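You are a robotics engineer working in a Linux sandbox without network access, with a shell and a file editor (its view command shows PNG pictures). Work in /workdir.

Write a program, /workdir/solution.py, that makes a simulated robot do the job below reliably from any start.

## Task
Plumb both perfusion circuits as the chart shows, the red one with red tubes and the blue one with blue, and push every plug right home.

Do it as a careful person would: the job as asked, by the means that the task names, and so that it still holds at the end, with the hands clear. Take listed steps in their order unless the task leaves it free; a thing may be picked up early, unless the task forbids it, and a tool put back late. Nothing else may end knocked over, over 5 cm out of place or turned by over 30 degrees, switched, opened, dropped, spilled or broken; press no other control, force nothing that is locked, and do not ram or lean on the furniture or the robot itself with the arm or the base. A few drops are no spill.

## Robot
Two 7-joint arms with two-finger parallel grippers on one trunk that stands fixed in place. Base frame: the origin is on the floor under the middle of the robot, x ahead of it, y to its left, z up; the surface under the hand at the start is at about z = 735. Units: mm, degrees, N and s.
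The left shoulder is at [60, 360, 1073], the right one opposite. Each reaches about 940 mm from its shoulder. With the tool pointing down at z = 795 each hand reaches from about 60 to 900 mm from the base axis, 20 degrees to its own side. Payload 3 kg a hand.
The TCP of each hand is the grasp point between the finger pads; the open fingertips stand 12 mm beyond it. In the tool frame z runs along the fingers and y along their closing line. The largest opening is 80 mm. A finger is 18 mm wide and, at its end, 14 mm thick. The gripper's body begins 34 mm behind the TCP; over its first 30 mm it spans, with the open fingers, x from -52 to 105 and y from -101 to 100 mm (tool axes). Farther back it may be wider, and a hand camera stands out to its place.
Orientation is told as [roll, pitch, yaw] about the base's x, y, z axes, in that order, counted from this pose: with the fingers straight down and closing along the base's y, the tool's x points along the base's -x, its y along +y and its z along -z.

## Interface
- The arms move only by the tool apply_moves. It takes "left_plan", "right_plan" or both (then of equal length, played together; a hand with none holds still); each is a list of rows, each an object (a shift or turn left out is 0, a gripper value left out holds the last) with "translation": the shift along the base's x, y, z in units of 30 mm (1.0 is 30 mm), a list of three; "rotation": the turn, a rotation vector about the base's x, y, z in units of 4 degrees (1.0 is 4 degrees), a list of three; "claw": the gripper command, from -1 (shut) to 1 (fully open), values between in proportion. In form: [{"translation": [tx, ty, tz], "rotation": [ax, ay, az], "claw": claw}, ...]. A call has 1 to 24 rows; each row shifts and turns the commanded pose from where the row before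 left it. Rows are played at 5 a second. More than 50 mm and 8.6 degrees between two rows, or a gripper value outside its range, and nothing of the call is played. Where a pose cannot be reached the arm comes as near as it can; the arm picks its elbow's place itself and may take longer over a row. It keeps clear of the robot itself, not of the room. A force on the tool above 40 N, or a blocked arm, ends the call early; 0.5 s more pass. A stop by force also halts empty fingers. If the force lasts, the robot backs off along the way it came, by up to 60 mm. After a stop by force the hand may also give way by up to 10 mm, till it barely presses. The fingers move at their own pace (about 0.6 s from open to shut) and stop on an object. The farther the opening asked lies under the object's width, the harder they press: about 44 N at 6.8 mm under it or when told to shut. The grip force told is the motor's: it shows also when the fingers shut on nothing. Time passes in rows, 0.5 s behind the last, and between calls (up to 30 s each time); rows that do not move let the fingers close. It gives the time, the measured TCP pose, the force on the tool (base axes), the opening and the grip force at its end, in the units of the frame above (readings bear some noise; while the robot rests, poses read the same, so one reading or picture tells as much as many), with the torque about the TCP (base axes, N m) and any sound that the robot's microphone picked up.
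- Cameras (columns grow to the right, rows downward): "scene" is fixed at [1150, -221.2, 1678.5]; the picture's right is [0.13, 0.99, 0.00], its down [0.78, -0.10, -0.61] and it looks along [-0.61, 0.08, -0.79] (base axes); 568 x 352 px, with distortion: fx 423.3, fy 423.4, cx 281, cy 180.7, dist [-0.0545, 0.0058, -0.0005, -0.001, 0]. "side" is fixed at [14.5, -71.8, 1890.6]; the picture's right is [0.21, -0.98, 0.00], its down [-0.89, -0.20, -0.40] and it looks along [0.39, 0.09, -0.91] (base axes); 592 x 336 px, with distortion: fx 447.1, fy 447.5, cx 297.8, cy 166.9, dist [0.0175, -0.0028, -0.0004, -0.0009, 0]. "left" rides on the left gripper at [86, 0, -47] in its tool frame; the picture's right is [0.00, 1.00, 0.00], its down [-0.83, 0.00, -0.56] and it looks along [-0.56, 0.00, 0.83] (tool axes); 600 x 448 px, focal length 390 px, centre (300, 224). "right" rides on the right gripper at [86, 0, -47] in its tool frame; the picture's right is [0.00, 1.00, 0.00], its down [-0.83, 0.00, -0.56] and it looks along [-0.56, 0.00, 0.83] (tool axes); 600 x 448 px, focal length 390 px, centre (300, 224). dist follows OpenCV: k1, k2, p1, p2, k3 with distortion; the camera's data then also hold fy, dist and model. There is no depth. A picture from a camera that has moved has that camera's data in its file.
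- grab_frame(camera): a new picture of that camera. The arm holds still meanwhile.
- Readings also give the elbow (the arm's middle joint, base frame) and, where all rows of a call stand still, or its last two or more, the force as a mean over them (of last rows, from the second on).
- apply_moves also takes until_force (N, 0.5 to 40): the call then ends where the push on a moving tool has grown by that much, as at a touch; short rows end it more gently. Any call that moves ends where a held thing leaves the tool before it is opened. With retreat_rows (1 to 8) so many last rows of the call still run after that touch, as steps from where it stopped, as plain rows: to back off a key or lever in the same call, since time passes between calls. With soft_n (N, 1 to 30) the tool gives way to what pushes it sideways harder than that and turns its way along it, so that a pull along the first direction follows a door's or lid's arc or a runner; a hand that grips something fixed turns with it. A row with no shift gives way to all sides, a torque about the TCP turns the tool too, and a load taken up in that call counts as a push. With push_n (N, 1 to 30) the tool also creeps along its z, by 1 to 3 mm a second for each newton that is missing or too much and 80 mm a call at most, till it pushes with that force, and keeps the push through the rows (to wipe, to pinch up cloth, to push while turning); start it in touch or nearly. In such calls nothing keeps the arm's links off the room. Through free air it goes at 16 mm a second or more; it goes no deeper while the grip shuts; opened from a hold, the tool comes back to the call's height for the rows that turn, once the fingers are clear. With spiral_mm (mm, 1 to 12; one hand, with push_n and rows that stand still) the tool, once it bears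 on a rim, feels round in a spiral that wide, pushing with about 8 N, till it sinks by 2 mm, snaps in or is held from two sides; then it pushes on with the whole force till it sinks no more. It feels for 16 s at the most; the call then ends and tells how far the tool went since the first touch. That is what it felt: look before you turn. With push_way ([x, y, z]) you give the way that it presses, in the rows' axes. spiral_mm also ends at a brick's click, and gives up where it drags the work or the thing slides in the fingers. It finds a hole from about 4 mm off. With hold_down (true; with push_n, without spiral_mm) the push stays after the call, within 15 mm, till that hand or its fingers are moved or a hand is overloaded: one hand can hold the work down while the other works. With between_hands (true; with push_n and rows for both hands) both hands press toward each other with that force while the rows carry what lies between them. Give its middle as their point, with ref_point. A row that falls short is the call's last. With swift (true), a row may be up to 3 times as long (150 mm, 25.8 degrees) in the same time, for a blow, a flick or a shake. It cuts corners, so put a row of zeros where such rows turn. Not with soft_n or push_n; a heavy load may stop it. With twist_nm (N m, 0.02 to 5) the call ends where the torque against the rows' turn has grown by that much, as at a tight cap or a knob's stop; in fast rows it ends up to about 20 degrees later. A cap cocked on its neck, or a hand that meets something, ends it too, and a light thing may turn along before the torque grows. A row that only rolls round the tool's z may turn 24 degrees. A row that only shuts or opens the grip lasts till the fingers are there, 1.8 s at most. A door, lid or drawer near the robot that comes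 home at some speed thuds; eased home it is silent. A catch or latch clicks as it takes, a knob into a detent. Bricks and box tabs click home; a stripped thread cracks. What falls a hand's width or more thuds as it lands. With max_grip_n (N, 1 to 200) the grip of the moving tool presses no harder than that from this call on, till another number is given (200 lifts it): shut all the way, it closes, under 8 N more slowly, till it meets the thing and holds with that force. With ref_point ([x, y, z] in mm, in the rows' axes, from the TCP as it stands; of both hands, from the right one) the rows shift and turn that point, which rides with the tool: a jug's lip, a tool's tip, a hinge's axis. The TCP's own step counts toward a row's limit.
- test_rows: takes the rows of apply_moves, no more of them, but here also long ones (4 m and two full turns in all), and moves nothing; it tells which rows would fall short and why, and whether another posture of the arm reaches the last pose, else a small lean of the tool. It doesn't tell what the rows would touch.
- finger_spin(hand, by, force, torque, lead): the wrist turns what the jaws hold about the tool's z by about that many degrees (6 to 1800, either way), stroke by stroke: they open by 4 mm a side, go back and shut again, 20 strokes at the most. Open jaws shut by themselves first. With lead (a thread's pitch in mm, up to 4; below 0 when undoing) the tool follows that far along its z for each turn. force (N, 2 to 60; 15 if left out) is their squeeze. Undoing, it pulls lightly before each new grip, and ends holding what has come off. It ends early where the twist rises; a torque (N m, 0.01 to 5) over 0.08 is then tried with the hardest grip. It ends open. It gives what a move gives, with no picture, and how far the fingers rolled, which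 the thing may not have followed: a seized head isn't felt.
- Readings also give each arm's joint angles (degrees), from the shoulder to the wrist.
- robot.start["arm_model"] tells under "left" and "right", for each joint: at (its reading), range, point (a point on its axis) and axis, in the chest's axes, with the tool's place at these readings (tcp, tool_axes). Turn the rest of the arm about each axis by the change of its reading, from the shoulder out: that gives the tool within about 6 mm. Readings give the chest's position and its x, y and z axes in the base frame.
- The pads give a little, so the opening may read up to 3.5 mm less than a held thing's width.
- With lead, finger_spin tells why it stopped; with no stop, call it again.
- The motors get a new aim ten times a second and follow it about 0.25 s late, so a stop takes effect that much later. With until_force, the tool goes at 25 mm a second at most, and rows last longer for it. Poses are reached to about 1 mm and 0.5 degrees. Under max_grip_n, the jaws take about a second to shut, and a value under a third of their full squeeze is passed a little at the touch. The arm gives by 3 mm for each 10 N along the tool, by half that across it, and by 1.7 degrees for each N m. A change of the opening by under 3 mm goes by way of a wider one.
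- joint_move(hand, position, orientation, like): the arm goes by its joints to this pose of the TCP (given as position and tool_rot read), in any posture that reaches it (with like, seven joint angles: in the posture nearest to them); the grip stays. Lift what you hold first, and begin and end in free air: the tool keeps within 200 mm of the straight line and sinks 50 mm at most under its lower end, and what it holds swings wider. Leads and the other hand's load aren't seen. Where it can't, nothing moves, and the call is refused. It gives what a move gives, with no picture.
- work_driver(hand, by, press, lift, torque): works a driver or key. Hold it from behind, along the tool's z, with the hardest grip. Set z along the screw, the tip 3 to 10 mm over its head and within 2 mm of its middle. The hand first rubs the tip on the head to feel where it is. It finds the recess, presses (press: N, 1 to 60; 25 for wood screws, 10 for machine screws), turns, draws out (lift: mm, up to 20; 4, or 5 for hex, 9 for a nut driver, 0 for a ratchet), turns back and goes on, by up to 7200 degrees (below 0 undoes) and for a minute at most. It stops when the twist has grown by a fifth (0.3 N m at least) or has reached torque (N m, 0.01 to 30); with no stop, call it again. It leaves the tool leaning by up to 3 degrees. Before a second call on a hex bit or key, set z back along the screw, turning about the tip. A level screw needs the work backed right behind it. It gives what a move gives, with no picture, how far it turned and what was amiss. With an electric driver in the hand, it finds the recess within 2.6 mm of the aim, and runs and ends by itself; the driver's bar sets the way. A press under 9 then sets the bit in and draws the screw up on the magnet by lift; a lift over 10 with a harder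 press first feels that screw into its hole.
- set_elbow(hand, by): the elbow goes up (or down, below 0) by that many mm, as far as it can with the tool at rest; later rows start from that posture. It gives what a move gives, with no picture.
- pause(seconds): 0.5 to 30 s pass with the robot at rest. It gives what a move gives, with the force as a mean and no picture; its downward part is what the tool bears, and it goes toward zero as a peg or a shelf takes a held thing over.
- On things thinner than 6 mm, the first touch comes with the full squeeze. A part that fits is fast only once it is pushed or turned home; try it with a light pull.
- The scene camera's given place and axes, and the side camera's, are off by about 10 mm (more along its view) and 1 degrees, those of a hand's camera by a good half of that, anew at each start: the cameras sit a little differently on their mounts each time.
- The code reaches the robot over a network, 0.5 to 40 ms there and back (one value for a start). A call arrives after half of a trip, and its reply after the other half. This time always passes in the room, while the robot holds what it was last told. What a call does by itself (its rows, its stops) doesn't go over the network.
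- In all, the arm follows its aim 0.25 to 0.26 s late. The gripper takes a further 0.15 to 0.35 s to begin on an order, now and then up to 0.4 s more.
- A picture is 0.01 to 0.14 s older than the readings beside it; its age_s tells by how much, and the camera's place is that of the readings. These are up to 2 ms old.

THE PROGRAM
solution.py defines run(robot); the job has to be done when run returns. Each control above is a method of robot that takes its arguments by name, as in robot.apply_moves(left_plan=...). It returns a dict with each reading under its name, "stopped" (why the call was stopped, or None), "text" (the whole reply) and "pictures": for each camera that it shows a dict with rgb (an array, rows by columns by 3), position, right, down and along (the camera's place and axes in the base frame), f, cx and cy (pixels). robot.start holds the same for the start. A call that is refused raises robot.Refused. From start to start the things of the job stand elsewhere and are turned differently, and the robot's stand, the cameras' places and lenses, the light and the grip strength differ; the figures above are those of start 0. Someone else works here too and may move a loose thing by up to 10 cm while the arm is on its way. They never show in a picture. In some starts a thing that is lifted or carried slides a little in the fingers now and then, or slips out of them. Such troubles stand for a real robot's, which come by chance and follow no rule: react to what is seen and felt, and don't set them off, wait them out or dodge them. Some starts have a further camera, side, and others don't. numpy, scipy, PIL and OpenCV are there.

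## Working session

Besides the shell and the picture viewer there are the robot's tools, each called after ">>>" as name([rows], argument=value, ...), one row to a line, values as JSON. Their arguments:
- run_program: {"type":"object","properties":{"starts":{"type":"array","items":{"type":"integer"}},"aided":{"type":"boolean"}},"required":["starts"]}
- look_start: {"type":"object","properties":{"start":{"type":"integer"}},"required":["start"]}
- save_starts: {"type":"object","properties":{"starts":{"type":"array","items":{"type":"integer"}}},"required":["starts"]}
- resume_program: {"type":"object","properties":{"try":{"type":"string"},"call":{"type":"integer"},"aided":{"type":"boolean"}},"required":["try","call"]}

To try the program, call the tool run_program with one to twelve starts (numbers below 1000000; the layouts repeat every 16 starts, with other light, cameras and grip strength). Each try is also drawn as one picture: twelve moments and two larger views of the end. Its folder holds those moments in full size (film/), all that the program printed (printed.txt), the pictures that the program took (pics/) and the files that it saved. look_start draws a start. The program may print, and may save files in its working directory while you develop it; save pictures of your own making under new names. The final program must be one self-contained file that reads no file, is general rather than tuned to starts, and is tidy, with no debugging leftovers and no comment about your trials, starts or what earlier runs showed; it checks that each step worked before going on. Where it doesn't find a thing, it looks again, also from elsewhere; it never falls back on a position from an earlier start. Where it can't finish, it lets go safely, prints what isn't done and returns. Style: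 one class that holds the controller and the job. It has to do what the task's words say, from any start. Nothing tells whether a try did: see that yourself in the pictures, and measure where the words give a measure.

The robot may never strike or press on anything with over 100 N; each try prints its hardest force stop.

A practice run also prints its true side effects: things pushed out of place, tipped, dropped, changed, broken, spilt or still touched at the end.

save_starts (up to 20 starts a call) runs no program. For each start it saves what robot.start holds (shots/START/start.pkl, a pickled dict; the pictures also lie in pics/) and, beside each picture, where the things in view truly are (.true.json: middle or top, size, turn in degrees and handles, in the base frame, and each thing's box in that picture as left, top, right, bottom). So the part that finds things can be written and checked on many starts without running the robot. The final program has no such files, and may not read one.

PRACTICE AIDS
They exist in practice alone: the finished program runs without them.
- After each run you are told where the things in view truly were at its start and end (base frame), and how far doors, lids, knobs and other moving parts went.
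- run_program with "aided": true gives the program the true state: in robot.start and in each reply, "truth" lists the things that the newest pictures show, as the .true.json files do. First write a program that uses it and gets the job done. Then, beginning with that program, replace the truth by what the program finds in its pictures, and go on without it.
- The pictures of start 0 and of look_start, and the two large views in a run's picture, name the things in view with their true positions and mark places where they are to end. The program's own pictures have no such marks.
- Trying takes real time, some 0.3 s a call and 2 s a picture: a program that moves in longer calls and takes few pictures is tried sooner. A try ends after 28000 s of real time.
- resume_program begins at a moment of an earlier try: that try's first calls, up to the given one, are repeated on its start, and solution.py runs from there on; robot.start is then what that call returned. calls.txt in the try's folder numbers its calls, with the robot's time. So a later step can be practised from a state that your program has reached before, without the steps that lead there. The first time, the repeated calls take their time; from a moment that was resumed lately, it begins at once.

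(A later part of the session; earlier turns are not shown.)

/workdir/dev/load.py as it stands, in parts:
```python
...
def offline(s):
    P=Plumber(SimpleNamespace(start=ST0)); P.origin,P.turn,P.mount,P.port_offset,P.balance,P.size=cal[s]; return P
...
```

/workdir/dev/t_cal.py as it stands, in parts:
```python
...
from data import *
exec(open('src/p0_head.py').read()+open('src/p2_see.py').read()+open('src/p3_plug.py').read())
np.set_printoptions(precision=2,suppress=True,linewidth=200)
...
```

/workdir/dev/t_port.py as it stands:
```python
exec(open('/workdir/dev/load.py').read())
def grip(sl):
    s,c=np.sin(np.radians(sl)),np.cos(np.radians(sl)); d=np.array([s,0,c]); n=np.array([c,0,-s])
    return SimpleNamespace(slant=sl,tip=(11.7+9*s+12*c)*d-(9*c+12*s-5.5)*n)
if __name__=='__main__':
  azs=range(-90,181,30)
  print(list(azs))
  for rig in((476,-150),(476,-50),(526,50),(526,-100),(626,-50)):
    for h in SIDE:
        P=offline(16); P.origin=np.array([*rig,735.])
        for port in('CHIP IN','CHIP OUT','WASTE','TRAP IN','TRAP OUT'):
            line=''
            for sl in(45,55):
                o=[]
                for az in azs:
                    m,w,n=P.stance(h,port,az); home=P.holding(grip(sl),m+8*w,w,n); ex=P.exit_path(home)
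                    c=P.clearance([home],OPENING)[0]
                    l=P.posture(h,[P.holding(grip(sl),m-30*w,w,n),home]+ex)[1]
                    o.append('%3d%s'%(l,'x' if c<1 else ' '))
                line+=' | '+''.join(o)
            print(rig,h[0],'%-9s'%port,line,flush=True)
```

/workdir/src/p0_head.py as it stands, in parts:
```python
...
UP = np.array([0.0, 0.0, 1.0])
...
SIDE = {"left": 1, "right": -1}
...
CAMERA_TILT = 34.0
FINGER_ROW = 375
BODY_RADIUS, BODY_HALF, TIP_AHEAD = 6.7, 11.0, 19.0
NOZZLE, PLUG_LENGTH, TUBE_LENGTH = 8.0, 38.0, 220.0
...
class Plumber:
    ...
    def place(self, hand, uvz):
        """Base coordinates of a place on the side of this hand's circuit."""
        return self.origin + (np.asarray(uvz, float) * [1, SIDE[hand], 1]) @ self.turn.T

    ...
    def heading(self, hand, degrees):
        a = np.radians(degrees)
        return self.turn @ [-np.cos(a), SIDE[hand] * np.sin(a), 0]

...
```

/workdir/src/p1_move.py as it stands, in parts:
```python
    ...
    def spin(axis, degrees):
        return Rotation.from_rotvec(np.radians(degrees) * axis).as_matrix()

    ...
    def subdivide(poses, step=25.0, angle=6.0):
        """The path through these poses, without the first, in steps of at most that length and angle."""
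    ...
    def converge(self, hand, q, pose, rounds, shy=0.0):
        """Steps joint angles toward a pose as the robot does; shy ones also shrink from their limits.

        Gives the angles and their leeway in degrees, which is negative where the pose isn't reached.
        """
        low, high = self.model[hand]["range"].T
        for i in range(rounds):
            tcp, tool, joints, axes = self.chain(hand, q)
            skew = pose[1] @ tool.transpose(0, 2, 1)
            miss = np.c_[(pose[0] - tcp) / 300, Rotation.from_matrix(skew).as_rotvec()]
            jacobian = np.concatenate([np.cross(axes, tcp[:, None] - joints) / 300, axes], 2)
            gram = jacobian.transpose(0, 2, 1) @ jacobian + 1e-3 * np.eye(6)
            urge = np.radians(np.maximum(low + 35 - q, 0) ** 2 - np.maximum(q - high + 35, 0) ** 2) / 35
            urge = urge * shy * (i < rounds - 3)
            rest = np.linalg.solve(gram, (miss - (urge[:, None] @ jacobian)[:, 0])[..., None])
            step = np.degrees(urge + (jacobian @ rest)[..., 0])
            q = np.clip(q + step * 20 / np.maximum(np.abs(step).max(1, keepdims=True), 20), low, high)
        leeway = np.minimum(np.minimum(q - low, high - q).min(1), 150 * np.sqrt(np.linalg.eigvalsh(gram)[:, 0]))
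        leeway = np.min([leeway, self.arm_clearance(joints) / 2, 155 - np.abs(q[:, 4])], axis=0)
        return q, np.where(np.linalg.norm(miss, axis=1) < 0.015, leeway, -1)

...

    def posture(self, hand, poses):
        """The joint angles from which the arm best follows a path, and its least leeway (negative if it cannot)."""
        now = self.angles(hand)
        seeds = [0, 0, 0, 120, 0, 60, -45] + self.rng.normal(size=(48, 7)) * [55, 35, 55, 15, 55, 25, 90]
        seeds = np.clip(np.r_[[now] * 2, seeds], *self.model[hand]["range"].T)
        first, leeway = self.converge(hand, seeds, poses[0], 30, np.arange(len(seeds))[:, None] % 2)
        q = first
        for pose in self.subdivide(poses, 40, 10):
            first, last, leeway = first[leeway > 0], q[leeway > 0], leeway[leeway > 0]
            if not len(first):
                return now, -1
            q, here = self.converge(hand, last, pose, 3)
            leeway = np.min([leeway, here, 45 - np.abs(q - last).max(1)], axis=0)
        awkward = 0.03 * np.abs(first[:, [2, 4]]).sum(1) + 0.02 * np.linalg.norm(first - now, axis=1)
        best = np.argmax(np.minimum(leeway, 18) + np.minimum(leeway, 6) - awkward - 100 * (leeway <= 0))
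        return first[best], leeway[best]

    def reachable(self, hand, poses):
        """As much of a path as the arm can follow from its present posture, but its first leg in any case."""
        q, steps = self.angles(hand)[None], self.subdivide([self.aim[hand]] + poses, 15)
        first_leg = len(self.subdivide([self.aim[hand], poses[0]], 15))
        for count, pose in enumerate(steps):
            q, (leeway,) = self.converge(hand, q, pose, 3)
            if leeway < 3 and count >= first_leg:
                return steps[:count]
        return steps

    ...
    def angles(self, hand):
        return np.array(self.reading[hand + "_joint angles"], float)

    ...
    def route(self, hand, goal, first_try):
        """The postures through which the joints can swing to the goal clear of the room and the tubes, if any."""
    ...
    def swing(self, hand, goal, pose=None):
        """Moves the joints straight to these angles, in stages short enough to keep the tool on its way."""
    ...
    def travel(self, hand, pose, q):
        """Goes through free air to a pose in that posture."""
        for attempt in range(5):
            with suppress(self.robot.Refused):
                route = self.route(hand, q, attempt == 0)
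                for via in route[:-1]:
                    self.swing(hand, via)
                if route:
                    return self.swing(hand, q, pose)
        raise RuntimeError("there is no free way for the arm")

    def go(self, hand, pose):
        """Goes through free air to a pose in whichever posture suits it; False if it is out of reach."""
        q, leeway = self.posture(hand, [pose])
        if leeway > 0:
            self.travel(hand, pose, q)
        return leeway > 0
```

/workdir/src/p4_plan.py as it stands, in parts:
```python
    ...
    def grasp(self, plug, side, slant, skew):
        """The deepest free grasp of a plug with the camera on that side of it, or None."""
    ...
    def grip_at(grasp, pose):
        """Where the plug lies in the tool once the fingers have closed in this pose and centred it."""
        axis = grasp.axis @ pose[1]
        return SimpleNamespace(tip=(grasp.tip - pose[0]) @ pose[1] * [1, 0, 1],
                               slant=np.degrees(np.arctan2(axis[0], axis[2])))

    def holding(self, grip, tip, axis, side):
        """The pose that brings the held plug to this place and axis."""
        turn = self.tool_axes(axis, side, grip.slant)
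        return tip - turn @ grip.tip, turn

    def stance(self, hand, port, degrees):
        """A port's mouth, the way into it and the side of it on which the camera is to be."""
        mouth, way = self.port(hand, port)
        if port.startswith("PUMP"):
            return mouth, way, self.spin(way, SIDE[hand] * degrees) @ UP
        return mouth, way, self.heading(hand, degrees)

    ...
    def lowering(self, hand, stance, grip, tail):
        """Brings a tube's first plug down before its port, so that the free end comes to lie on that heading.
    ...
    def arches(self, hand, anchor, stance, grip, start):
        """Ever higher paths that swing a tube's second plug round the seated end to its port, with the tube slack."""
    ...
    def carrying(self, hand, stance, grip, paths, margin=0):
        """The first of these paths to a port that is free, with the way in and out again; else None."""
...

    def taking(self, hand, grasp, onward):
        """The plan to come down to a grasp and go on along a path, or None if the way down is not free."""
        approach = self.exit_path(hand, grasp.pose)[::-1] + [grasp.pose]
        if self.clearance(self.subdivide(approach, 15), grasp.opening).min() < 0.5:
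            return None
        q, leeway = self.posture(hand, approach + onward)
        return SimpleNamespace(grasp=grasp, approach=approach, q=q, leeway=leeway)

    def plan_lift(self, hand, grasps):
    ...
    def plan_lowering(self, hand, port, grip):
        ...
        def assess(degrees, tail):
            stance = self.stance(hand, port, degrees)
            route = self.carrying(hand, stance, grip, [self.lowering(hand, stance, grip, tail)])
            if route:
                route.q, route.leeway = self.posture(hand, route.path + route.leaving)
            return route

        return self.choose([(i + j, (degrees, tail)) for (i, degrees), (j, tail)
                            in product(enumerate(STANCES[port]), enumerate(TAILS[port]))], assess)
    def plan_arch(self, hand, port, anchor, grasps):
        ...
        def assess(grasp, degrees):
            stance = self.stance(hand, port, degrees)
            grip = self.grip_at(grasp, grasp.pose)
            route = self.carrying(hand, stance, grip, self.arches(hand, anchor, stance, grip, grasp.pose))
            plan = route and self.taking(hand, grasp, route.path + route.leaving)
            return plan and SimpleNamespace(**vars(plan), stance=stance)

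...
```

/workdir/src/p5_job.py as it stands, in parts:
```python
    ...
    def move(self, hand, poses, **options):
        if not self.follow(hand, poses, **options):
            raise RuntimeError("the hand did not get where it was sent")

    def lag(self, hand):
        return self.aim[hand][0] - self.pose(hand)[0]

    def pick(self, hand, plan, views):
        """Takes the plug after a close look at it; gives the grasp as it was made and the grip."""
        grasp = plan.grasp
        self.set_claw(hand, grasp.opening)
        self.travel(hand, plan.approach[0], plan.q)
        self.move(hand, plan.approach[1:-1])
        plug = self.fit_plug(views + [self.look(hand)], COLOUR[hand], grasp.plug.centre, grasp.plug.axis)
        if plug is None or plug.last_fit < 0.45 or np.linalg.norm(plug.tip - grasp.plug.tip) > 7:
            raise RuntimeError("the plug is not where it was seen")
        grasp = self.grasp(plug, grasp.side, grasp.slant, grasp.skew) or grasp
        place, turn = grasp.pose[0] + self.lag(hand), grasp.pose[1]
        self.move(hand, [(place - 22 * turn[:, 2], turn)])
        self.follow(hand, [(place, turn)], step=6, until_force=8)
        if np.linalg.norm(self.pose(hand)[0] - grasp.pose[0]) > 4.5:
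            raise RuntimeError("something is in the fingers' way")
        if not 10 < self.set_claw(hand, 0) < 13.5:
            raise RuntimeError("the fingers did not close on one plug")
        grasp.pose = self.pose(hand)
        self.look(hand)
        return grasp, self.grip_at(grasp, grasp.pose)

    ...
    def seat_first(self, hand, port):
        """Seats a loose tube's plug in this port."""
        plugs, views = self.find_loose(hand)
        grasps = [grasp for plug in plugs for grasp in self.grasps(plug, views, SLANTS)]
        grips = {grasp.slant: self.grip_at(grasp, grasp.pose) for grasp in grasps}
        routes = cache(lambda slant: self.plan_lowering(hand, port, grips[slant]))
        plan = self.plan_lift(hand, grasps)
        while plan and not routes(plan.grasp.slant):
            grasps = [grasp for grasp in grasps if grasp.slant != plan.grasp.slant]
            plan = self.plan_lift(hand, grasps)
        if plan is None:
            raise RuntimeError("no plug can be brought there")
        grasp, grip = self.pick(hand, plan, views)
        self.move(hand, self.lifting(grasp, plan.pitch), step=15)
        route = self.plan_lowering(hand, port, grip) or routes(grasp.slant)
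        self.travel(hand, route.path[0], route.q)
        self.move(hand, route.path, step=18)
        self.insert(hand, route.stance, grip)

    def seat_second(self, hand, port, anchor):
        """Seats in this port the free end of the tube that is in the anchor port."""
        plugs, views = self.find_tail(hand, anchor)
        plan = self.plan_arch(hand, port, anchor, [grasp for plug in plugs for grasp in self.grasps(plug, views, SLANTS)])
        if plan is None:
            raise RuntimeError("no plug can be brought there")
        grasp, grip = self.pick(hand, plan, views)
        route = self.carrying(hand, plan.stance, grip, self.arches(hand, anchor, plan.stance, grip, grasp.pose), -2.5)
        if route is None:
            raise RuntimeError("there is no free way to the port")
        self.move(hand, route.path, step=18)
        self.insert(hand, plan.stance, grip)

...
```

```bash
cd /workdir && python3 - <<'EOF'
p='src/p1_move.py'; s=open(p).read()
a=s.index('    def posture('); b=s.index('    def reachable(')
s=s[:a]+'''    def posture(self, hand, before, guided=(), after=()):
        """How the arm best follows a path, or None if it cannot.

        On the guided stretch the joints are told where to go; before and after it the robot moves them least.
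        Gives the first joint angles, the guided poses each with its angles, and the least leeway on the way.
        """
        now = self.angles(hand)
        seeds = [0, 0, 0, 120, 0, 60, -45] + self.rng.normal(size=(48, 7)) * [55, 35, 55, 15, 55, 25, 90]
        seeds = np.clip(np.r_[[now] * 2, seeds], *self.model[hand]["range"].T)
        q, leeway = self.converge(hand, seeds, before[0], 30, np.arange(len(seeds))[:, None] % 2)
        track = q[:, None]
        legs = (self.subdivide(before, 40, 10), self.subdivide([before[-1], *guided], 100, 22),
                self.subdivide([[*before, *guided][-1], *after], 40, 10))
        for pose, shy in [(pose, shy) for leg, shy in zip(legs, (0, 0.2, 0)) for pose in leg]:
            track, leeway = track[leeway > 0], leeway[leeway > 0]
            if not len(track):
                return None
            q, here = self.converge(hand, track[:, -1], pose, 7 if shy else 3, shy)
            jerk = np.abs(q - track[:, -1]).max(1)
            track, leeway = np.concatenate([track, q[:, None]], 1), np.min([leeway, here, 60 - jerk], axis=0)
        awkward = 0.03 * np.abs(track[:, 0, [2, 4]]).sum(1) + 0.02 * np.linalg.norm(track[:, 0] - now, axis=1)
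        best = np.argmax(np.minimum(leeway, 18) + np.minimum(leeway, 6) - awkward - 100 * (leeway <= 0))
        if leeway[best] <= 0:
            return None
        return SimpleNamespace(q=track[best, 0], leeway=leeway[best],
                               waypoints=list(zip(track[best, 1 + len(legs[0]):], legs[1])))

'''+s[b:]
s=s.replace('''        q, leeway = self.posture(hand, [pose])
        if leeway > 0:
            self.travel(hand, pose, q)
        return leeway > 0
''','''        arm = self.posture(hand, [pose])
        return arm is not None and self.travel(hand, pose, arm.q)
''').replace('''"""Goes through free air to a pose in that posture."""''','''"""Goes through free air to a pose in that posture; False if there is no way."""''').replace('''                if route:
                    return self.swing(hand, q, pose)
        raise RuntimeError("there is no free way for the arm")
''','''                if route:
                    self.swing(hand, q, pose)
                    return True
        return False
''').replace("155 - np.abs(q[:, 4])], axis=0)","155 - np.abs(q[:, 4]),\n                         2 * (q[:, 3] - ELBOW[0]), 2 * (ELBOW[1] - q[:, 3])], axis=0)")
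open(p,'w').write(s)
p='src/p0_head.py'; s=open(p).read()
s=s.replace('FINGER_ROW = 375','FINGER_ROW = 375\nELBOW = (40, 167)')
open(p,'w').write(s)
p='src/p4_plan.py'; s=open(p).read()
s=s.replace('''    def taking(self, hand, grasp, onward):''','''    def taking(self, hand, grasp, onward, guided=(), after=()):''').replace('''        q, leeway = self.posture(hand, approach + onward)
        return SimpleNamespace(grasp=grasp, approach=approach, q=q, leeway=leeway)
''','''        arm = self.posture(hand, approach + onward, guided, after)
        return arm and SimpleNamespace(**vars(arm), grasp=grasp, approach=approach)
''').replace('''            if route:
                route.q, route.leeway = self.posture(hand, route.path + route.leaving)
            return route
''','''            arm = route and self.posture(hand, route.path[:1], route.path[1:], route.leaving)
            return arm and SimpleNamespace(**vars(arm), **vars(route))
''').replace("self.taking(hand, grasp, route.path + route.leaving)\n            return plan and SimpleNamespace(**vars(plan), stance=stance)","self.taking(hand, grasp, route.path[:1], route.path[1:], route.leaving)\n            return plan and SimpleNamespace(**vars(plan), **vars(route))")
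open(p,'w').write(s)
p='src/p5_job.py'; s=open(p).read()
s=s.replace('''        self.travel(hand, plan.approach[0], plan.q)
''','''        self.arrive(hand, plan.approach[0], plan.q)
''').replace('''        self.travel(hand, route.path[0], route.q)
        self.move(hand, route.path, step=18)
''','''        self.arrive(hand, route.path[0], route.q)
        for q, pose in route.waypoints:
            self.swing(hand, q, pose)
''').replace('''        route = self.carrying(hand, plan.stance, grip, self.arches(hand, anchor, plan.stance, grip, grasp.pose), -2.5)
        if route is None:
            raise RuntimeError("there is no free way to the port")
        self.move(hand, route.path, step=18)
''','''        self.move(hand, plan.path[:1], step=18)
        for q, pose in plan.waypoints:
            self.swing(hand, q, pose)
''').replace('''    def lag(self, hand):''','''    def arrive(self, hand, pose, q):
        if not self.travel(hand, pose, q):
            raise RuntimeError("there is no free way for the arm")

    def lag(self, hand):''')
open(p,'w').write(s)
EOF
cat > dev/t_order.py <<'EOF'
exec(open('/workdir/dev/t_port.py').read().split("if __name__")[0])
def tailplug(P,h,u,v,head,tilt=38):
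    a=P.heading(h,head)*np.cos(np.radians(tilt))-UP*np.sin(np.radians(tilt)); tip=P.place(h,(u,v,1.3))
    return SimpleNamespace(tip=tip,axis=a,centre=tip-19*a)
def arch(P,h,port,anchor,plug,azs):
    g=P.grasp(plug,UP,45,0); out=''
    for az in azs:
        st=P.stance(h,port,az); gr=P.grip_at(g,g.pose); r=P.carrying(h,st,gr,P.arches(h,anchor,st,gr,g.pose))
        p=r and P.taking(h,g,r.path[:1],r.path[1:],r.leaving)
        out+='  x' if r is None else '%3d'%(p.leeway if p else -1)
    return out
def lower(P,h,port,azs,tail,flat=False):
    out=''
    for az in azs:
        st=P.stance(h,port,az); path=P.lowering(h,st,grip(45),tail)
        if flat:
            m,w,n=st; o=P.heading(h,tail); yaw=np.angle(complex(*-o[:2])/complex(*n[:2]),deg=True)
            path=[P.holding(grip(45),m+a*o+z*UP,w,P.spin(UP,sh*yaw)@n) for a,z,sh in((85,230,1),(85,100,1),(60,70,1),(30,50,.5),(0,30,0),(0,12,0))]
        r=P.carrying(h,st,grip(45),[path]); a=r and P.posture(h,r.path[:1],r.path[1:],r.leaving)
        out+='  x' if r is None else '%3d'%(a.leeway if a else -1)
    return out
if __name__=='__main__':
 for rig in((477,-164),(501,-144),(477,-50),(529,48),(627,-92)):
    for h in SIDE:
        P=offline(16); P.origin=np.array([*rig,735.]); base={(k,p) for k in SIDE for p in('FEED','PUMP IN','PUMP OUT','TRAP IN')}
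        P.seated=set(base); line='CHIP IN 1st'+lower(P,h,'CHIP IN',(-45,-60,-75),95)+' flat'+lower(P,h,'CHIP IN',(-45,-60,-75),95,True)
        P.seated.add((h,'CHIP IN')); line+=' TRAP OUT 2nd'+arch(P,h,'TRAP OUT','CHIP IN',tailplug(P,h,-90,275,98),(0,-12,-25,20))
        P.seated.add((h,'TRAP OUT')); line+=' | WASTE 1st'+lower(P,h,'WASTE',(-90,-70,-50),90)+' flat'+lower(P,h,'WASTE',(-90,-70,-50),90,True)
        P.seated.add((h,'WASTE')); line+=' CHIP OUT 2nd'+arch(P,h,'CHIP OUT','WASTE',tailplug(P,h,-21,350,90,55),(70,60,45,20,0,-20,-33))
        print(rig,h[0],line,flush=True)
EOF
python3 dev/t_order.py
```

```text
(477, -164) l CHIP IN 1st 20 16  x flat 11 16  x TRAP OUT 2nd 22 23  x  x | WASTE 1st  x 18  x flat  x 18  x CHIP OUT 2nd  9  3  1 12  8 15  x
(477, -164) r CHIP IN 1st -1 -1  x flat  1 13  x TRAP OUT 2nd -1  4  x  x | WASTE 1st  x 17  x flat  x 16  x CHIP OUT 2nd -1 -1 -1  x  x  x  x
(501, -144) l CHIP IN 1st 22 17  x flat 13 13  x TRAP OUT 2nd 21 24  x  x | WASTE 1st  x 20  x flat  x 19  x CHIP OUT 2nd 14  5  0 11 14 15  x
(501, -144) r CHIP IN 1st  2  8  x flat  4 14  x TRAP OUT 2nd  3 10  x  x | WASTE 1st  x 16  x flat  x 18  x CHIP OUT 2nd -1 -1 -1  x  x -1  x
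(477, -50) l CHIP IN 1st 18 19  x flat 17 18  x TRAP OUT 2nd 17 19  x  x | WASTE 1st  x 23  x flat  x 18  x CHIP OUT 2nd  3  3 -1 -1 -1 -1  x
(477, -50) r CHIP IN 1st 11 10  x flat 18 20  x TRAP OUT 2nd 12 12  x  x | WASTE 1st  x 19  x flat  x 18  x CHIP OUT 2nd -1 -1 -1  x -1 -1  x
(529, 48) l CHIP IN 1st 18 17  x flat 18 20  x TRAP OUT 2nd 17 15  x  x | WASTE 1st  x 21  x flat  x 20  x CHIP OUT 2nd  6  8  4 -1 -1 -1  x
(529, 48) r CHIP IN 1st 22 19  x flat 18 18  x TRAP OUT 2nd 19 17  x  x | WASTE 1st  x 17  x flat  x 20  x CHIP OUT 2nd 15 12 -1 -1  6  1  x
(627, -92) l CHIP IN 1st 25 18  x flat 18 18  x TRAP OUT 2nd 20 27  x  x | WASTE 1st  x 23  x flat  x 18  x CHIP OUT 2nd 26 18  9  8 22 17  x
(627, -92) r CHIP IN 1st 22 19  x flat 19 19  x TRAP OUT 2nd 15 24  x  x | WASTE 1st  x 28  x flat  x 22  x CHIP OUT 2nd 25 22 19 -1  0 11  x
```

```bash
cd /workdir; ls; ls dev; wc -l p*.py src/* 2>/dev/null; cat dev/build.sh
```

```text
__pycache__
dev
pics
runs
shots
solution.py
src
start0
v
ba0.py
base.py
build.sh
cal.pkl
data.py
exp1.py
exp2.py
g.py
he0.npy
ikfit.py
kin.py
load.py
mk_plugs.py
mont.py
ortho0.py
plugs.pkl
proto.py
rig0.py
rigs.json
show.py
survey.py
t_cal.py
t_cal2.py
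t_cal3.py
t_chart.py
t_exit.py
t_grasp.py
t_grasp2.py
t_ik.py
t_order.py
t_plan.py
t_plug.py
t_port.py
t_port2.py
t_port3.py
t_port4.py
t_port5.py
t_port6.py
t_ref.py
t_touch.py
t_x.py
t_zoom.py
wrap.py
  105 src/p0_head.py
  223 src/p1_move.py
  139 src/p2_see.py
  125 src/p3_plug.py
  188 src/p4_plan.py
  223 src/p5_job.py
 1003 total
#!/bin/bash
cd /workdir; cat src/p*.py > solution.py
if [ "$1" != clean ]; then cat dev/wrap.py >> solution.py; [ -n "$1" ] && sed -i "s#^RESUME = None#RESUME = '$1'#" solution.py; fi
python3 -m py_compile solution.py && wc -l solution.py
```

```bash
cd /workdir; cat src/p0_head.py src/p1_move.py
```

```text
"""Plumbs the red and the blue perfusion circuit, each with the arm on its side.

Places on the rig are given as (u, v, z): u away from the robot, v from the rig's middle line
out to the circuit's own side, z above the plate's foot. Headings are in degrees: 0 points at
the robot, 90 outward and 180 at the chart. A plug is told by its tip and its axis, which points
the way it goes in. A pose is a pair of the TCP's place and the tool's axes.
"""
import re
import time
from contextlib import suppress
from functools import cache
from itertools import product
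from types import SimpleNamespace

import cv2
import numpy as np
from scipy.ndimage import map_coordinates, maximum_filter
from scipy.optimize import least_squares
from scipy.spatial.transform import Rotation

UP = np.array([0.0, 0.0, 1.0])
TOOL_DOWN = np.diag([-1.0, 1.0, -1.0])
TABLE = 735.0
SIDE = {"left": 1, "right": -1}
OTHER = {"left": "right", "right": "left"}
COLOUR = {"left": "red", "right": "blue"}

PORTS = {
    "FEED": (109.5, 185, 88), "WASTE": (-20.7, 185, 88),
    "PUMP IN": (83.6, 89, 50), "PUMP OUT": (83.6, 41, 50),
    "TRAP IN": (-30.8, 30, 50.2), "TRAP OUT": (-30.8, 74, 50.2),
    "CHIP IN": (-115.8, 90, 42.2), "CHIP OUT": (-115.8, 146, 42.2),
}
LINKS = [("PUMP IN", "FEED"), ("PUMP OUT", "TRAP IN"), ("TRAP OUT", "CHIP IN"), ("CHIP OUT", "WASTE")]
# The sides on which the hand may stand at a port, best first; at the pump, its roll about the plug.
STANCES = {
    "FEED": (100, 80, 120, 60), "WASTE": (85, 70, 100, 120),
    "PUMP IN": (15, 8), "PUMP OUT": (0, 10),
    "TRAP IN": (0, -12, -25, -40), "TRAP OUT": (-12, -25, -35, -45),
    "CHIP IN": (-15, -30, -45, -60), "CHIP OUT": (-10, -22, -33, -42, -50),
}
# The heading along which a tube's free end is laid down while its first plug goes in.
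TAILS = {"PUMP IN": (0,), "PUMP OUT": (7,), "TRAP OUT": (66, 60, 76), "CHIP OUT": (95, 105, 85, 115)}
SLANTS = (45, 50, 40, 55, 62, 70, 80)
# Where a hand camera looks: a place on the rig, and the distance, heading and tilt from which it does.
RIG_OUTLOOKS = (
    [((-20, 60, 50), 330, 0, 25), ((10, 90, 50), 260, -30, 48), ((-10, 110, 50), 260, 90, 40),
     ((-10, 110, 50), 250, 160, 10)],
    [((60, 140, 60), 280, 90, 15), ((-60, 110, 50), 280, -60, 20), ((50, 70, 50), 300, 10, 45)],
    [((0, 100, 50), 380, 120, 25), ((0, 100, 50), 380, -20, 35), ((0, 100, 50), 320, 60, 30)],
)
TABLE_OUTLOOKS = [((-40, 320, 0), 400, 0, 14), ((0, 370, 0), 400, 45, 25), ((100, 340, 0), 400, 100, 15)]
BLOCKS = [(-155, 157, -222, 222, 8), (-140, -92, 73, 163, 21), (-128, -103, 81, 156, 42),
          (-50, -16, 15, 90, 50), (83.6, 148, 19, 112, 78)]
DRUMS = [(109.5, 185, 20, 88), (-20.7, 185, 20, 88), (109.5, 185, 25, 65), (-20.7, 185, 25, 65), (122, 65, 24, 89)]
CAMERA_AT = np.array([86.0, 0.0, -47.0])
CAMERA_ALONG = np.array([-0.56, 0.0, 0.83])
CAMERA_TILT = 34.0
FINGER_ROW = 375
ELBOW = (40, 167)
BODY_RADIUS, BODY_HALF, TIP_AHEAD = 6.7, 11.0, 19.0
NOZZLE, PLUG_LENGTH, TUBE_LENGTH = 8.0, 38.0, 220.0
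OPENING, HOVER, CARRY_HEIGHT, NEAREST_ALOFT, ENOUGH_LEEWAY = 24.0, 12.0, 1080.0, 370.0, 10.0


class Plumber:
    """The controller of both arms and the plumbing job."""

    def __init__(self, robot):
        self.robot = robot
        self.reading = robot.start
        self.model = {hand: {name: np.array(value, float) for name, value in model.items()}
                      for hand, model in robot.start["arm_model"].items() if hand in SIDE}
        self.rng = np.random.default_rng(0)
        self.origin = np.array([550.0, 0.0, TABLE])
        self.turn = np.eye(3)
        self.size = 1.0
        self.mount = {hand: np.zeros(6) for hand in SIDE}
        self.balance = {}
        self.probes = self.plug_probes()
        self.aim = {hand: self.pose(hand) for hand in SIDE}
        self.heard = []
        self.seated = set()
        self.port_offset = {key: np.zeros(3) for key in product(SIDE, PORTS)}

    @staticmethod
    def unit(v):
        return v / np.maximum(np.linalg.norm(v, axis=-1, keepdims=True), 1e-9)

    def place(self, hand, uvz):
        """Base coordinates of a place on the side of this hand's circuit."""
        return self.origin + (np.asarray(uvz, float) * [1, SIDE[hand], 1]) @ self.turn.T

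    def local(self, hand, point):
        return (point - self.origin) @ self.turn * [1, SIDE[hand], 1]

    def heading(self, hand, degrees):
        a = np.radians(degrees)
        return self.turn @ [-np.cos(a), SIDE[hand] * np.sin(a), 0]

    def port(self, hand, name):
        """The middle of a port's mouth and the way into it."""
        way = self.turn[:, 0] if name.startswith("PUMP") else -UP
        return self.place(hand, self.size * np.array(PORTS[name])) + self.port_offset[hand, name], way


    # ------------------------------------------------------------------ the arms' geometry

    @staticmethod
    def spin(axis, degrees):
        return Rotation.from_rotvec(np.radians(degrees) * axis).as_matrix()

    @staticmethod
    def tool_axes(axis, side, slant):
        """The tool that holds a plug of this axis at a slant to its fingers, with the camera on that side."""
        a = np.radians(slant)
        x, z = np.sin(a) * axis + np.cos(a) * side, np.cos(a) * axis - np.sin(a) * side
        return np.stack([x, np.cross(z, x), z], 1)

    @staticmethod
    def subdivide(poses, step=25.0, angle=6.0):
        """The path through these poses, without the first, in steps of at most that length and angle."""
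        path = []
        for (p0, r0), (p1, r1) in zip(poses, poses[1:]):
            turn = Rotation.from_matrix(r1 @ r0.T).as_rotvec()
            count = int(max(np.linalg.norm(p1 - p0) / step, np.degrees(np.linalg.norm(turn)) / angle)) + 1
            shares = np.arange(1, count + 1)[:, None] / count
            path += zip(p0 + shares * (p1 - p0), Rotation.from_rotvec(shares * turn).as_matrix() @ r0)
        return path

    @staticmethod
    def hand_shape(opening):
        """Balls (x, y, z, radius) that outline the fingers, the gripper, its camera and the wrist."""
        balls = [(x * (9 + (12 - z) / 25), side * (opening / 2 + y * (14 + (12 - z) / 4)), z, (12 - z) / 25)
                 for x, side, y, z in product((-1, 1), (-1, 1), (0, 1), (12, 2, -10, -22, -34))]
        balls += [(side * x, y, z, 13) for side, y in product((-1, 1), range(-90, 91, 15))
                  for x, z in ((12, -45), (12, -68), (21, -100) if abs(y) < 50 else (12, -90))]
        balls += [(-44, y, z, 11) for y, z in product((-10, 10), (-58, -79))]
        balls += [(x, y, z, 5) for y, (x, z) in product((-15, 0, 15), ((97, -53), (113, -75), (93, -88), (77, -66)))]
        balls += [(60, 0, -88, 14), (0, 70, -132, 25)] + [(0, 0, z, 52) for z in (-150, -200, -250)]
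        return np.array(balls)

    def room_distance(self, points, aloft=False):
        """Signed distance to all that an arm must not touch; aloft, also to wherever tubes may be."""
        u, v, z = np.moveaxis((points - self.origin) @ self.turn, -1, 0)
        chart = np.max([0.87 * (168 + 0.57 * z - u), np.abs(v) - 360, z - 275, 22 - z], axis=0)
        surroundings = np.minimum(v + 655, np.maximum(655 - v, z - 200))
        arm_feet = np.maximum(np.hypot(points[..., 0] - 60, np.abs(points[..., 1]) - 360) - 75, z - 400)
        distance = np.min([chart, surroundings, arm_feet], axis=0)
        if aloft:
            arches = 175 if self.seated else 100
            return np.min([distance, z - 40, np.max([np.abs(u) - 170, np.abs(v) - 240, z - arches], axis=0)], axis=0)
        for key in self.seated:
            mouth, way = self.port(*key)
            spine = mouth + np.clip((points - mouth) @ way, -30, 0)[..., None] * way
            distance = np.minimum(distance, np.linalg.norm(points - spine, axis=-1) - BODY_RADIUS - 1)
        return np.minimum(distance, self.rig_distance(points))

    def clearance(self, poses, opening, aloft=False):
        """How far the hand stays from the room at each of these poses."""
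        balls = self.hand_shape(opening)
        places, turns = map(np.array, zip(*poses))
        points = places[:, None] + balls[:, :3] @ turns.transpose(0, 2, 1)
        return (self.room_distance(points, aloft) - balls[:, 3]).min(1)

    def chain(self, hand, q):
        """For a batch of joint angles: the TCP, the tool's axes, and each joint's place and axis."""
        model, chest = self.model[hand], np.array(self.reading["chest position"])
        turn, shift, joints, axes = np.tile(np.eye(3), (len(q), 1, 1)), chest, [], []
        for point, axis, angle in zip(model["point"], self.unit(model["axis"]), (q - model["at"]).T):
            joints.append(turn @ point + shift)
            axes.append(turn @ axis)
            turn = turn @ Rotation.from_rotvec(np.radians(angle)[:, None] * axis).as_matrix()
            shift = joints[-1] - turn @ point
        return turn @ model["tcp"] + shift, turn @ model["tool_axes"].T, np.stack(joints, 1), np.stack(axes, 1)

    def converge(self, hand, q, pose, rounds, shy=0.0):
        """Steps joint angles toward a pose as the robot does; shy ones also shrink from their limits.

        Gives the angles and their leeway in degrees, which is negative where the pose isn't reached.
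        """
        low, high = self.model[hand]["range"].T
        for i in range(rounds):
            tcp, tool, joints, axes = self.chain(hand, q)
            skew = pose[1] @ tool.transpose(0, 2, 1)
            miss = np.c_[(pose[0] - tcp) / 300, Rotation.from_matrix(skew).as_rotvec()]
            jacobian = np.concatenate([np.cross(axes, tcp[:, None] - joints) / 300, axes], 2)
            gram = jacobian.transpose(0, 2, 1) @ jacobian + 1e-3 * np.eye(6)
            urge = np.radians(np.maximum(low + 35 - q, 0) ** 2 - np.maximum(q - high + 35, 0) ** 2) / 35
            urge = urge * shy * (i < rounds - 3)
            rest = np.linalg.solve(gram, (miss - (urge[:, None] @ jacobian)[:, 0])[..., None])
            step = np.degrees(urge + (jacobian @ rest)[..., 0])
            q = np.clip(q + step * 20 / np.maximum(np.abs(step).max(1, keepdims=True), 20), low, high)
        leeway = np.minimum(np.minimum(q - low, high - q).min(1), 150 * np.sqrt(np.linalg.eigvalsh(gram)[:, 0]))
        leeway = np.min([leeway, self.arm_clearance(joints) / 2, 155 - np.abs(q[:, 4]),
                         2 * (q[:, 3] - ELBOW[0]), 2 * (ELBOW[1] - q[:, 3])], axis=0)
        return q, np.where(np.linalg.norm(miss, axis=1) < 0.015, leeway, -1)

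    def arm_clearance(self, joints):
        forearm = joints[:, 3:4] + np.linspace(0, 1, 4)[:, None] * (joints[:, 4:5] - joints[:, 3:4])
        return self.room_distance(forearm).min(1) - 75

    def posture(self, hand, before, guided=(), after=()):
        """How the arm best follows a path, or None if it cannot.

        On the guided stretch the joints are told where to go; before and after it the robot moves them least.
        Gives the first joint angles, the guided poses each with its angles, and the least leeway on the way.
        """
        now = self.angles(hand)
        seeds = [0, 0, 0, 120, 0, 60, -45] + self.rng.normal(size=(48, 7)) * [55, 35, 55, 15, 55, 25, 90]
        seeds = np.clip(np.r_[[now] * 2, seeds], *self.model[hand]["range"].T)
        q, leeway = self.converge(hand, seeds, before[0], 30, np.arange(len(seeds))[:, None] % 2)
        track = q[:, None]
        legs = (self.subdivide(before, 40, 10), self.subdivide([before[-1], *guided], 100, 22),
                self.subdivide([[*before, *guided][-1], *after], 40, 10))
        for pose, shy in [(pose, shy) for leg, shy in zip(legs, (0, 0.2, 0)) for pose in leg]:
            track, leeway = track[leeway > 0], leeway[leeway > 0]
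            if not len(track):
                return None
            q, here = self.converge(hand, track[:, -1], pose, 7 if shy else 3, shy)
            jerk = np.abs(q - track[:, -1]).max(1)
            track, leeway = np.concatenate([track, q[:, None]], 1), np.min([leeway, here, 60 - jerk], axis=0)
        awkward = 0.03 * np.abs(track[:, 0, [2, 4]]).sum(1) + 0.02 * np.linalg.norm(track[:, 0] - now, axis=1)
        best = np.argmax(np.minimum(leeway, 18) + np.minimum(leeway, 6) - awkward - 100 * (leeway <= 0))
        if leeway[best] <= 0:
            return None
        return SimpleNamespace(q=track[best, 0], leeway=leeway[best],
                               waypoints=list(zip(track[best, 1 + len(legs[0]):], legs[1])))

    def reachable(self, hand, poses):
        """As much of a path as the arm can follow from its present posture, but its first leg in any case."""
        q, steps = self.angles(hand)[None], self.subdivide([self.aim[hand]] + poses, 15)
        first_leg = len(self.subdivide([self.aim[hand], poses[0]], 15))
        for count, pose in enumerate(steps):
            q, (leeway,) = self.converge(hand, q, pose, 3)
            if leeway < 3 and count >= first_leg:
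                return steps[:count]
        return steps

    # ------------------------------------------------------------------ moving

    def act(self, name, **arguments):
        """Calls the robot, keeps its readings and notes what its microphone heard."""
        reply = getattr(self.robot, name)(**arguments)
        if "time" in reply:
            self.reading = reply
        self.heard += re.findall(r"snap|pop", " ".join(re.findall(r"heard: (.*)", reply["text"])))
        return reply

    def pose(self, hand):
        turn = Rotation.from_euler("xyz", self.reading[hand + "_tool_rot"], degrees=True).as_matrix()
        return np.array(self.reading[hand + "_position"], float), turn @ TOOL_DOWN

    def angles(self, hand):
        return np.array(self.reading[hand + "_joint angles"], float)

    def set_claw(self, hand, opening):
        self.act("apply_moves", **{hand + "_plan": [{"claw": opening / 40 - 1}]})
        return self.reading[hand + "_grip_width"]

    def follow(self, hand, poses, step=25.0, **options):
        """Moves the tool straight from pose to pose; True if it arrives."""
        path = [self.aim[hand]] + self.subdivide([self.aim[hand]] + poses, step)
        rows = [{"translation": ((p1 - p0) / 30).tolist(),
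                 "rotation": (Rotation.from_matrix(r1 @ r0.T).as_rotvec(degrees=True) / 4).tolist()}
                for (p0, r0), (p1, r1) in zip(path, path[1:])] + [{}]
        stopped = any(self.act("apply_moves", **{hand + "_plan": rows[i:i + 24]}, **options)["stopped"]
                      for i in range(0, len(rows), 24))
        arrived = not stopped and np.linalg.norm(self.pose(hand)[0] - path[-1][0]) < 6
        self.aim[hand] = path[-1] if arrived else self.pose(hand)
        return arrived

    def route(self, hand, goal, first_try):
        """The postures through which the joints can swing to the goal clear of the room and the tubes, if any."""
        now, (low, high) = self.angles(hand), self.model[hand]["range"].T
        other_hand = self.pose(OTHER[hand])[0]

        def sweep(vias):
            q = np.concatenate([np.linspace(now, vias, 12, False, axis=1), np.linspace(vias, goal, 13, axis=1)], 1)
            tcp, tool, joints, _ = self.chain(hand, q.reshape(-1, 7))
            box = np.c_[tcp - np.minimum(tcp[0], tcp[-1]) + [50, 200, 50], np.maximum(tcp[0], tcp[-1]) + 200 - tcp]
            gaps = np.min([self.clearance(zip(tcp, tool), 40, aloft=True), self.arm_clearance(joints) + 10,
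                           box.min(1), np.linalg.norm(tcp - other_hand, axis=1) - 280], axis=0)
            places = np.concatenate([q, tcp.reshape(len(q), -1, 3) / 3], 2)
            return gaps.reshape(len(q), -1), np.linalg.norm(np.diff(places, axis=1), axis=2)

        def score(vias):
            gaps, strides = sweep(vias)
            intrusion = np.maximum(12 - gaps, 0)
            cramp = np.maximum(12 - np.minimum(vias - low, high - vias), 0).sum(1)
            return -(strides * (1 + (intrusion[:, 1:] + intrusion[:, :-1]) / 4)).sum(1) - 100 * cramp

        via = (now + goal) / 2
        if first_try and sweep(via[None])[0].min() > 5:
            return [goal]
        via = self.climb(score, via + self.rng.normal(size=7) * 25 * (not first_try), [30] * 7, 7 if first_try else 4)
        gaps = sweep(via[None])[0][0]
        return [via, goal] if gaps.min() > min(gaps[0], gaps[-1], 0) - 10 else []

    def swing(self, hand, goal, pose=None):
        """Moves the joints straight to these angles, in stages short enough to keep the tool on its way."""
        now = self.angles(hand)
        stages = np.linspace(now, goal, int(np.abs(goal - now)[:6].max() / 80) + 2)[1:]
        poses = list(zip(*self.chain(hand, stages)[:2]))
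        for like, (place, turn) in zip(stages, poses[:-1] + [pose or poses[-1]]):
            tool_rot = Rotation.from_matrix(turn @ TOOL_DOWN).as_euler("xyz", degrees=True)
            reply = self.act("joint_move", hand=hand, position=place.tolist(), orientation=tool_rot.tolist(),
                             like=like.tolist())
            self.aim[hand] = self.pose(hand) if reply["stopped"] else (place, turn)
            if reply["stopped"]:
                raise RuntimeError("the arm was stopped on its way")

    def travel(self, hand, pose, q):
        """Goes through free air to a pose in that posture; False if there is no way."""
        for attempt in range(5):
            with suppress(self.robot.Refused):
                route = self.route(hand, q, attempt == 0)
                for via in route[:-1]:
                    self.swing(hand, via)
                if route:
                    self.swing(hand, q, pose)
                    return True
        return False

    def go(self, hand, pose):
        """Goes through free air to a pose in whichever posture suits it; False if it is out of reach."""
        arm = self.posture(hand, [pose])
        return arm is not None and self.travel(hand, pose, arm.q)
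```

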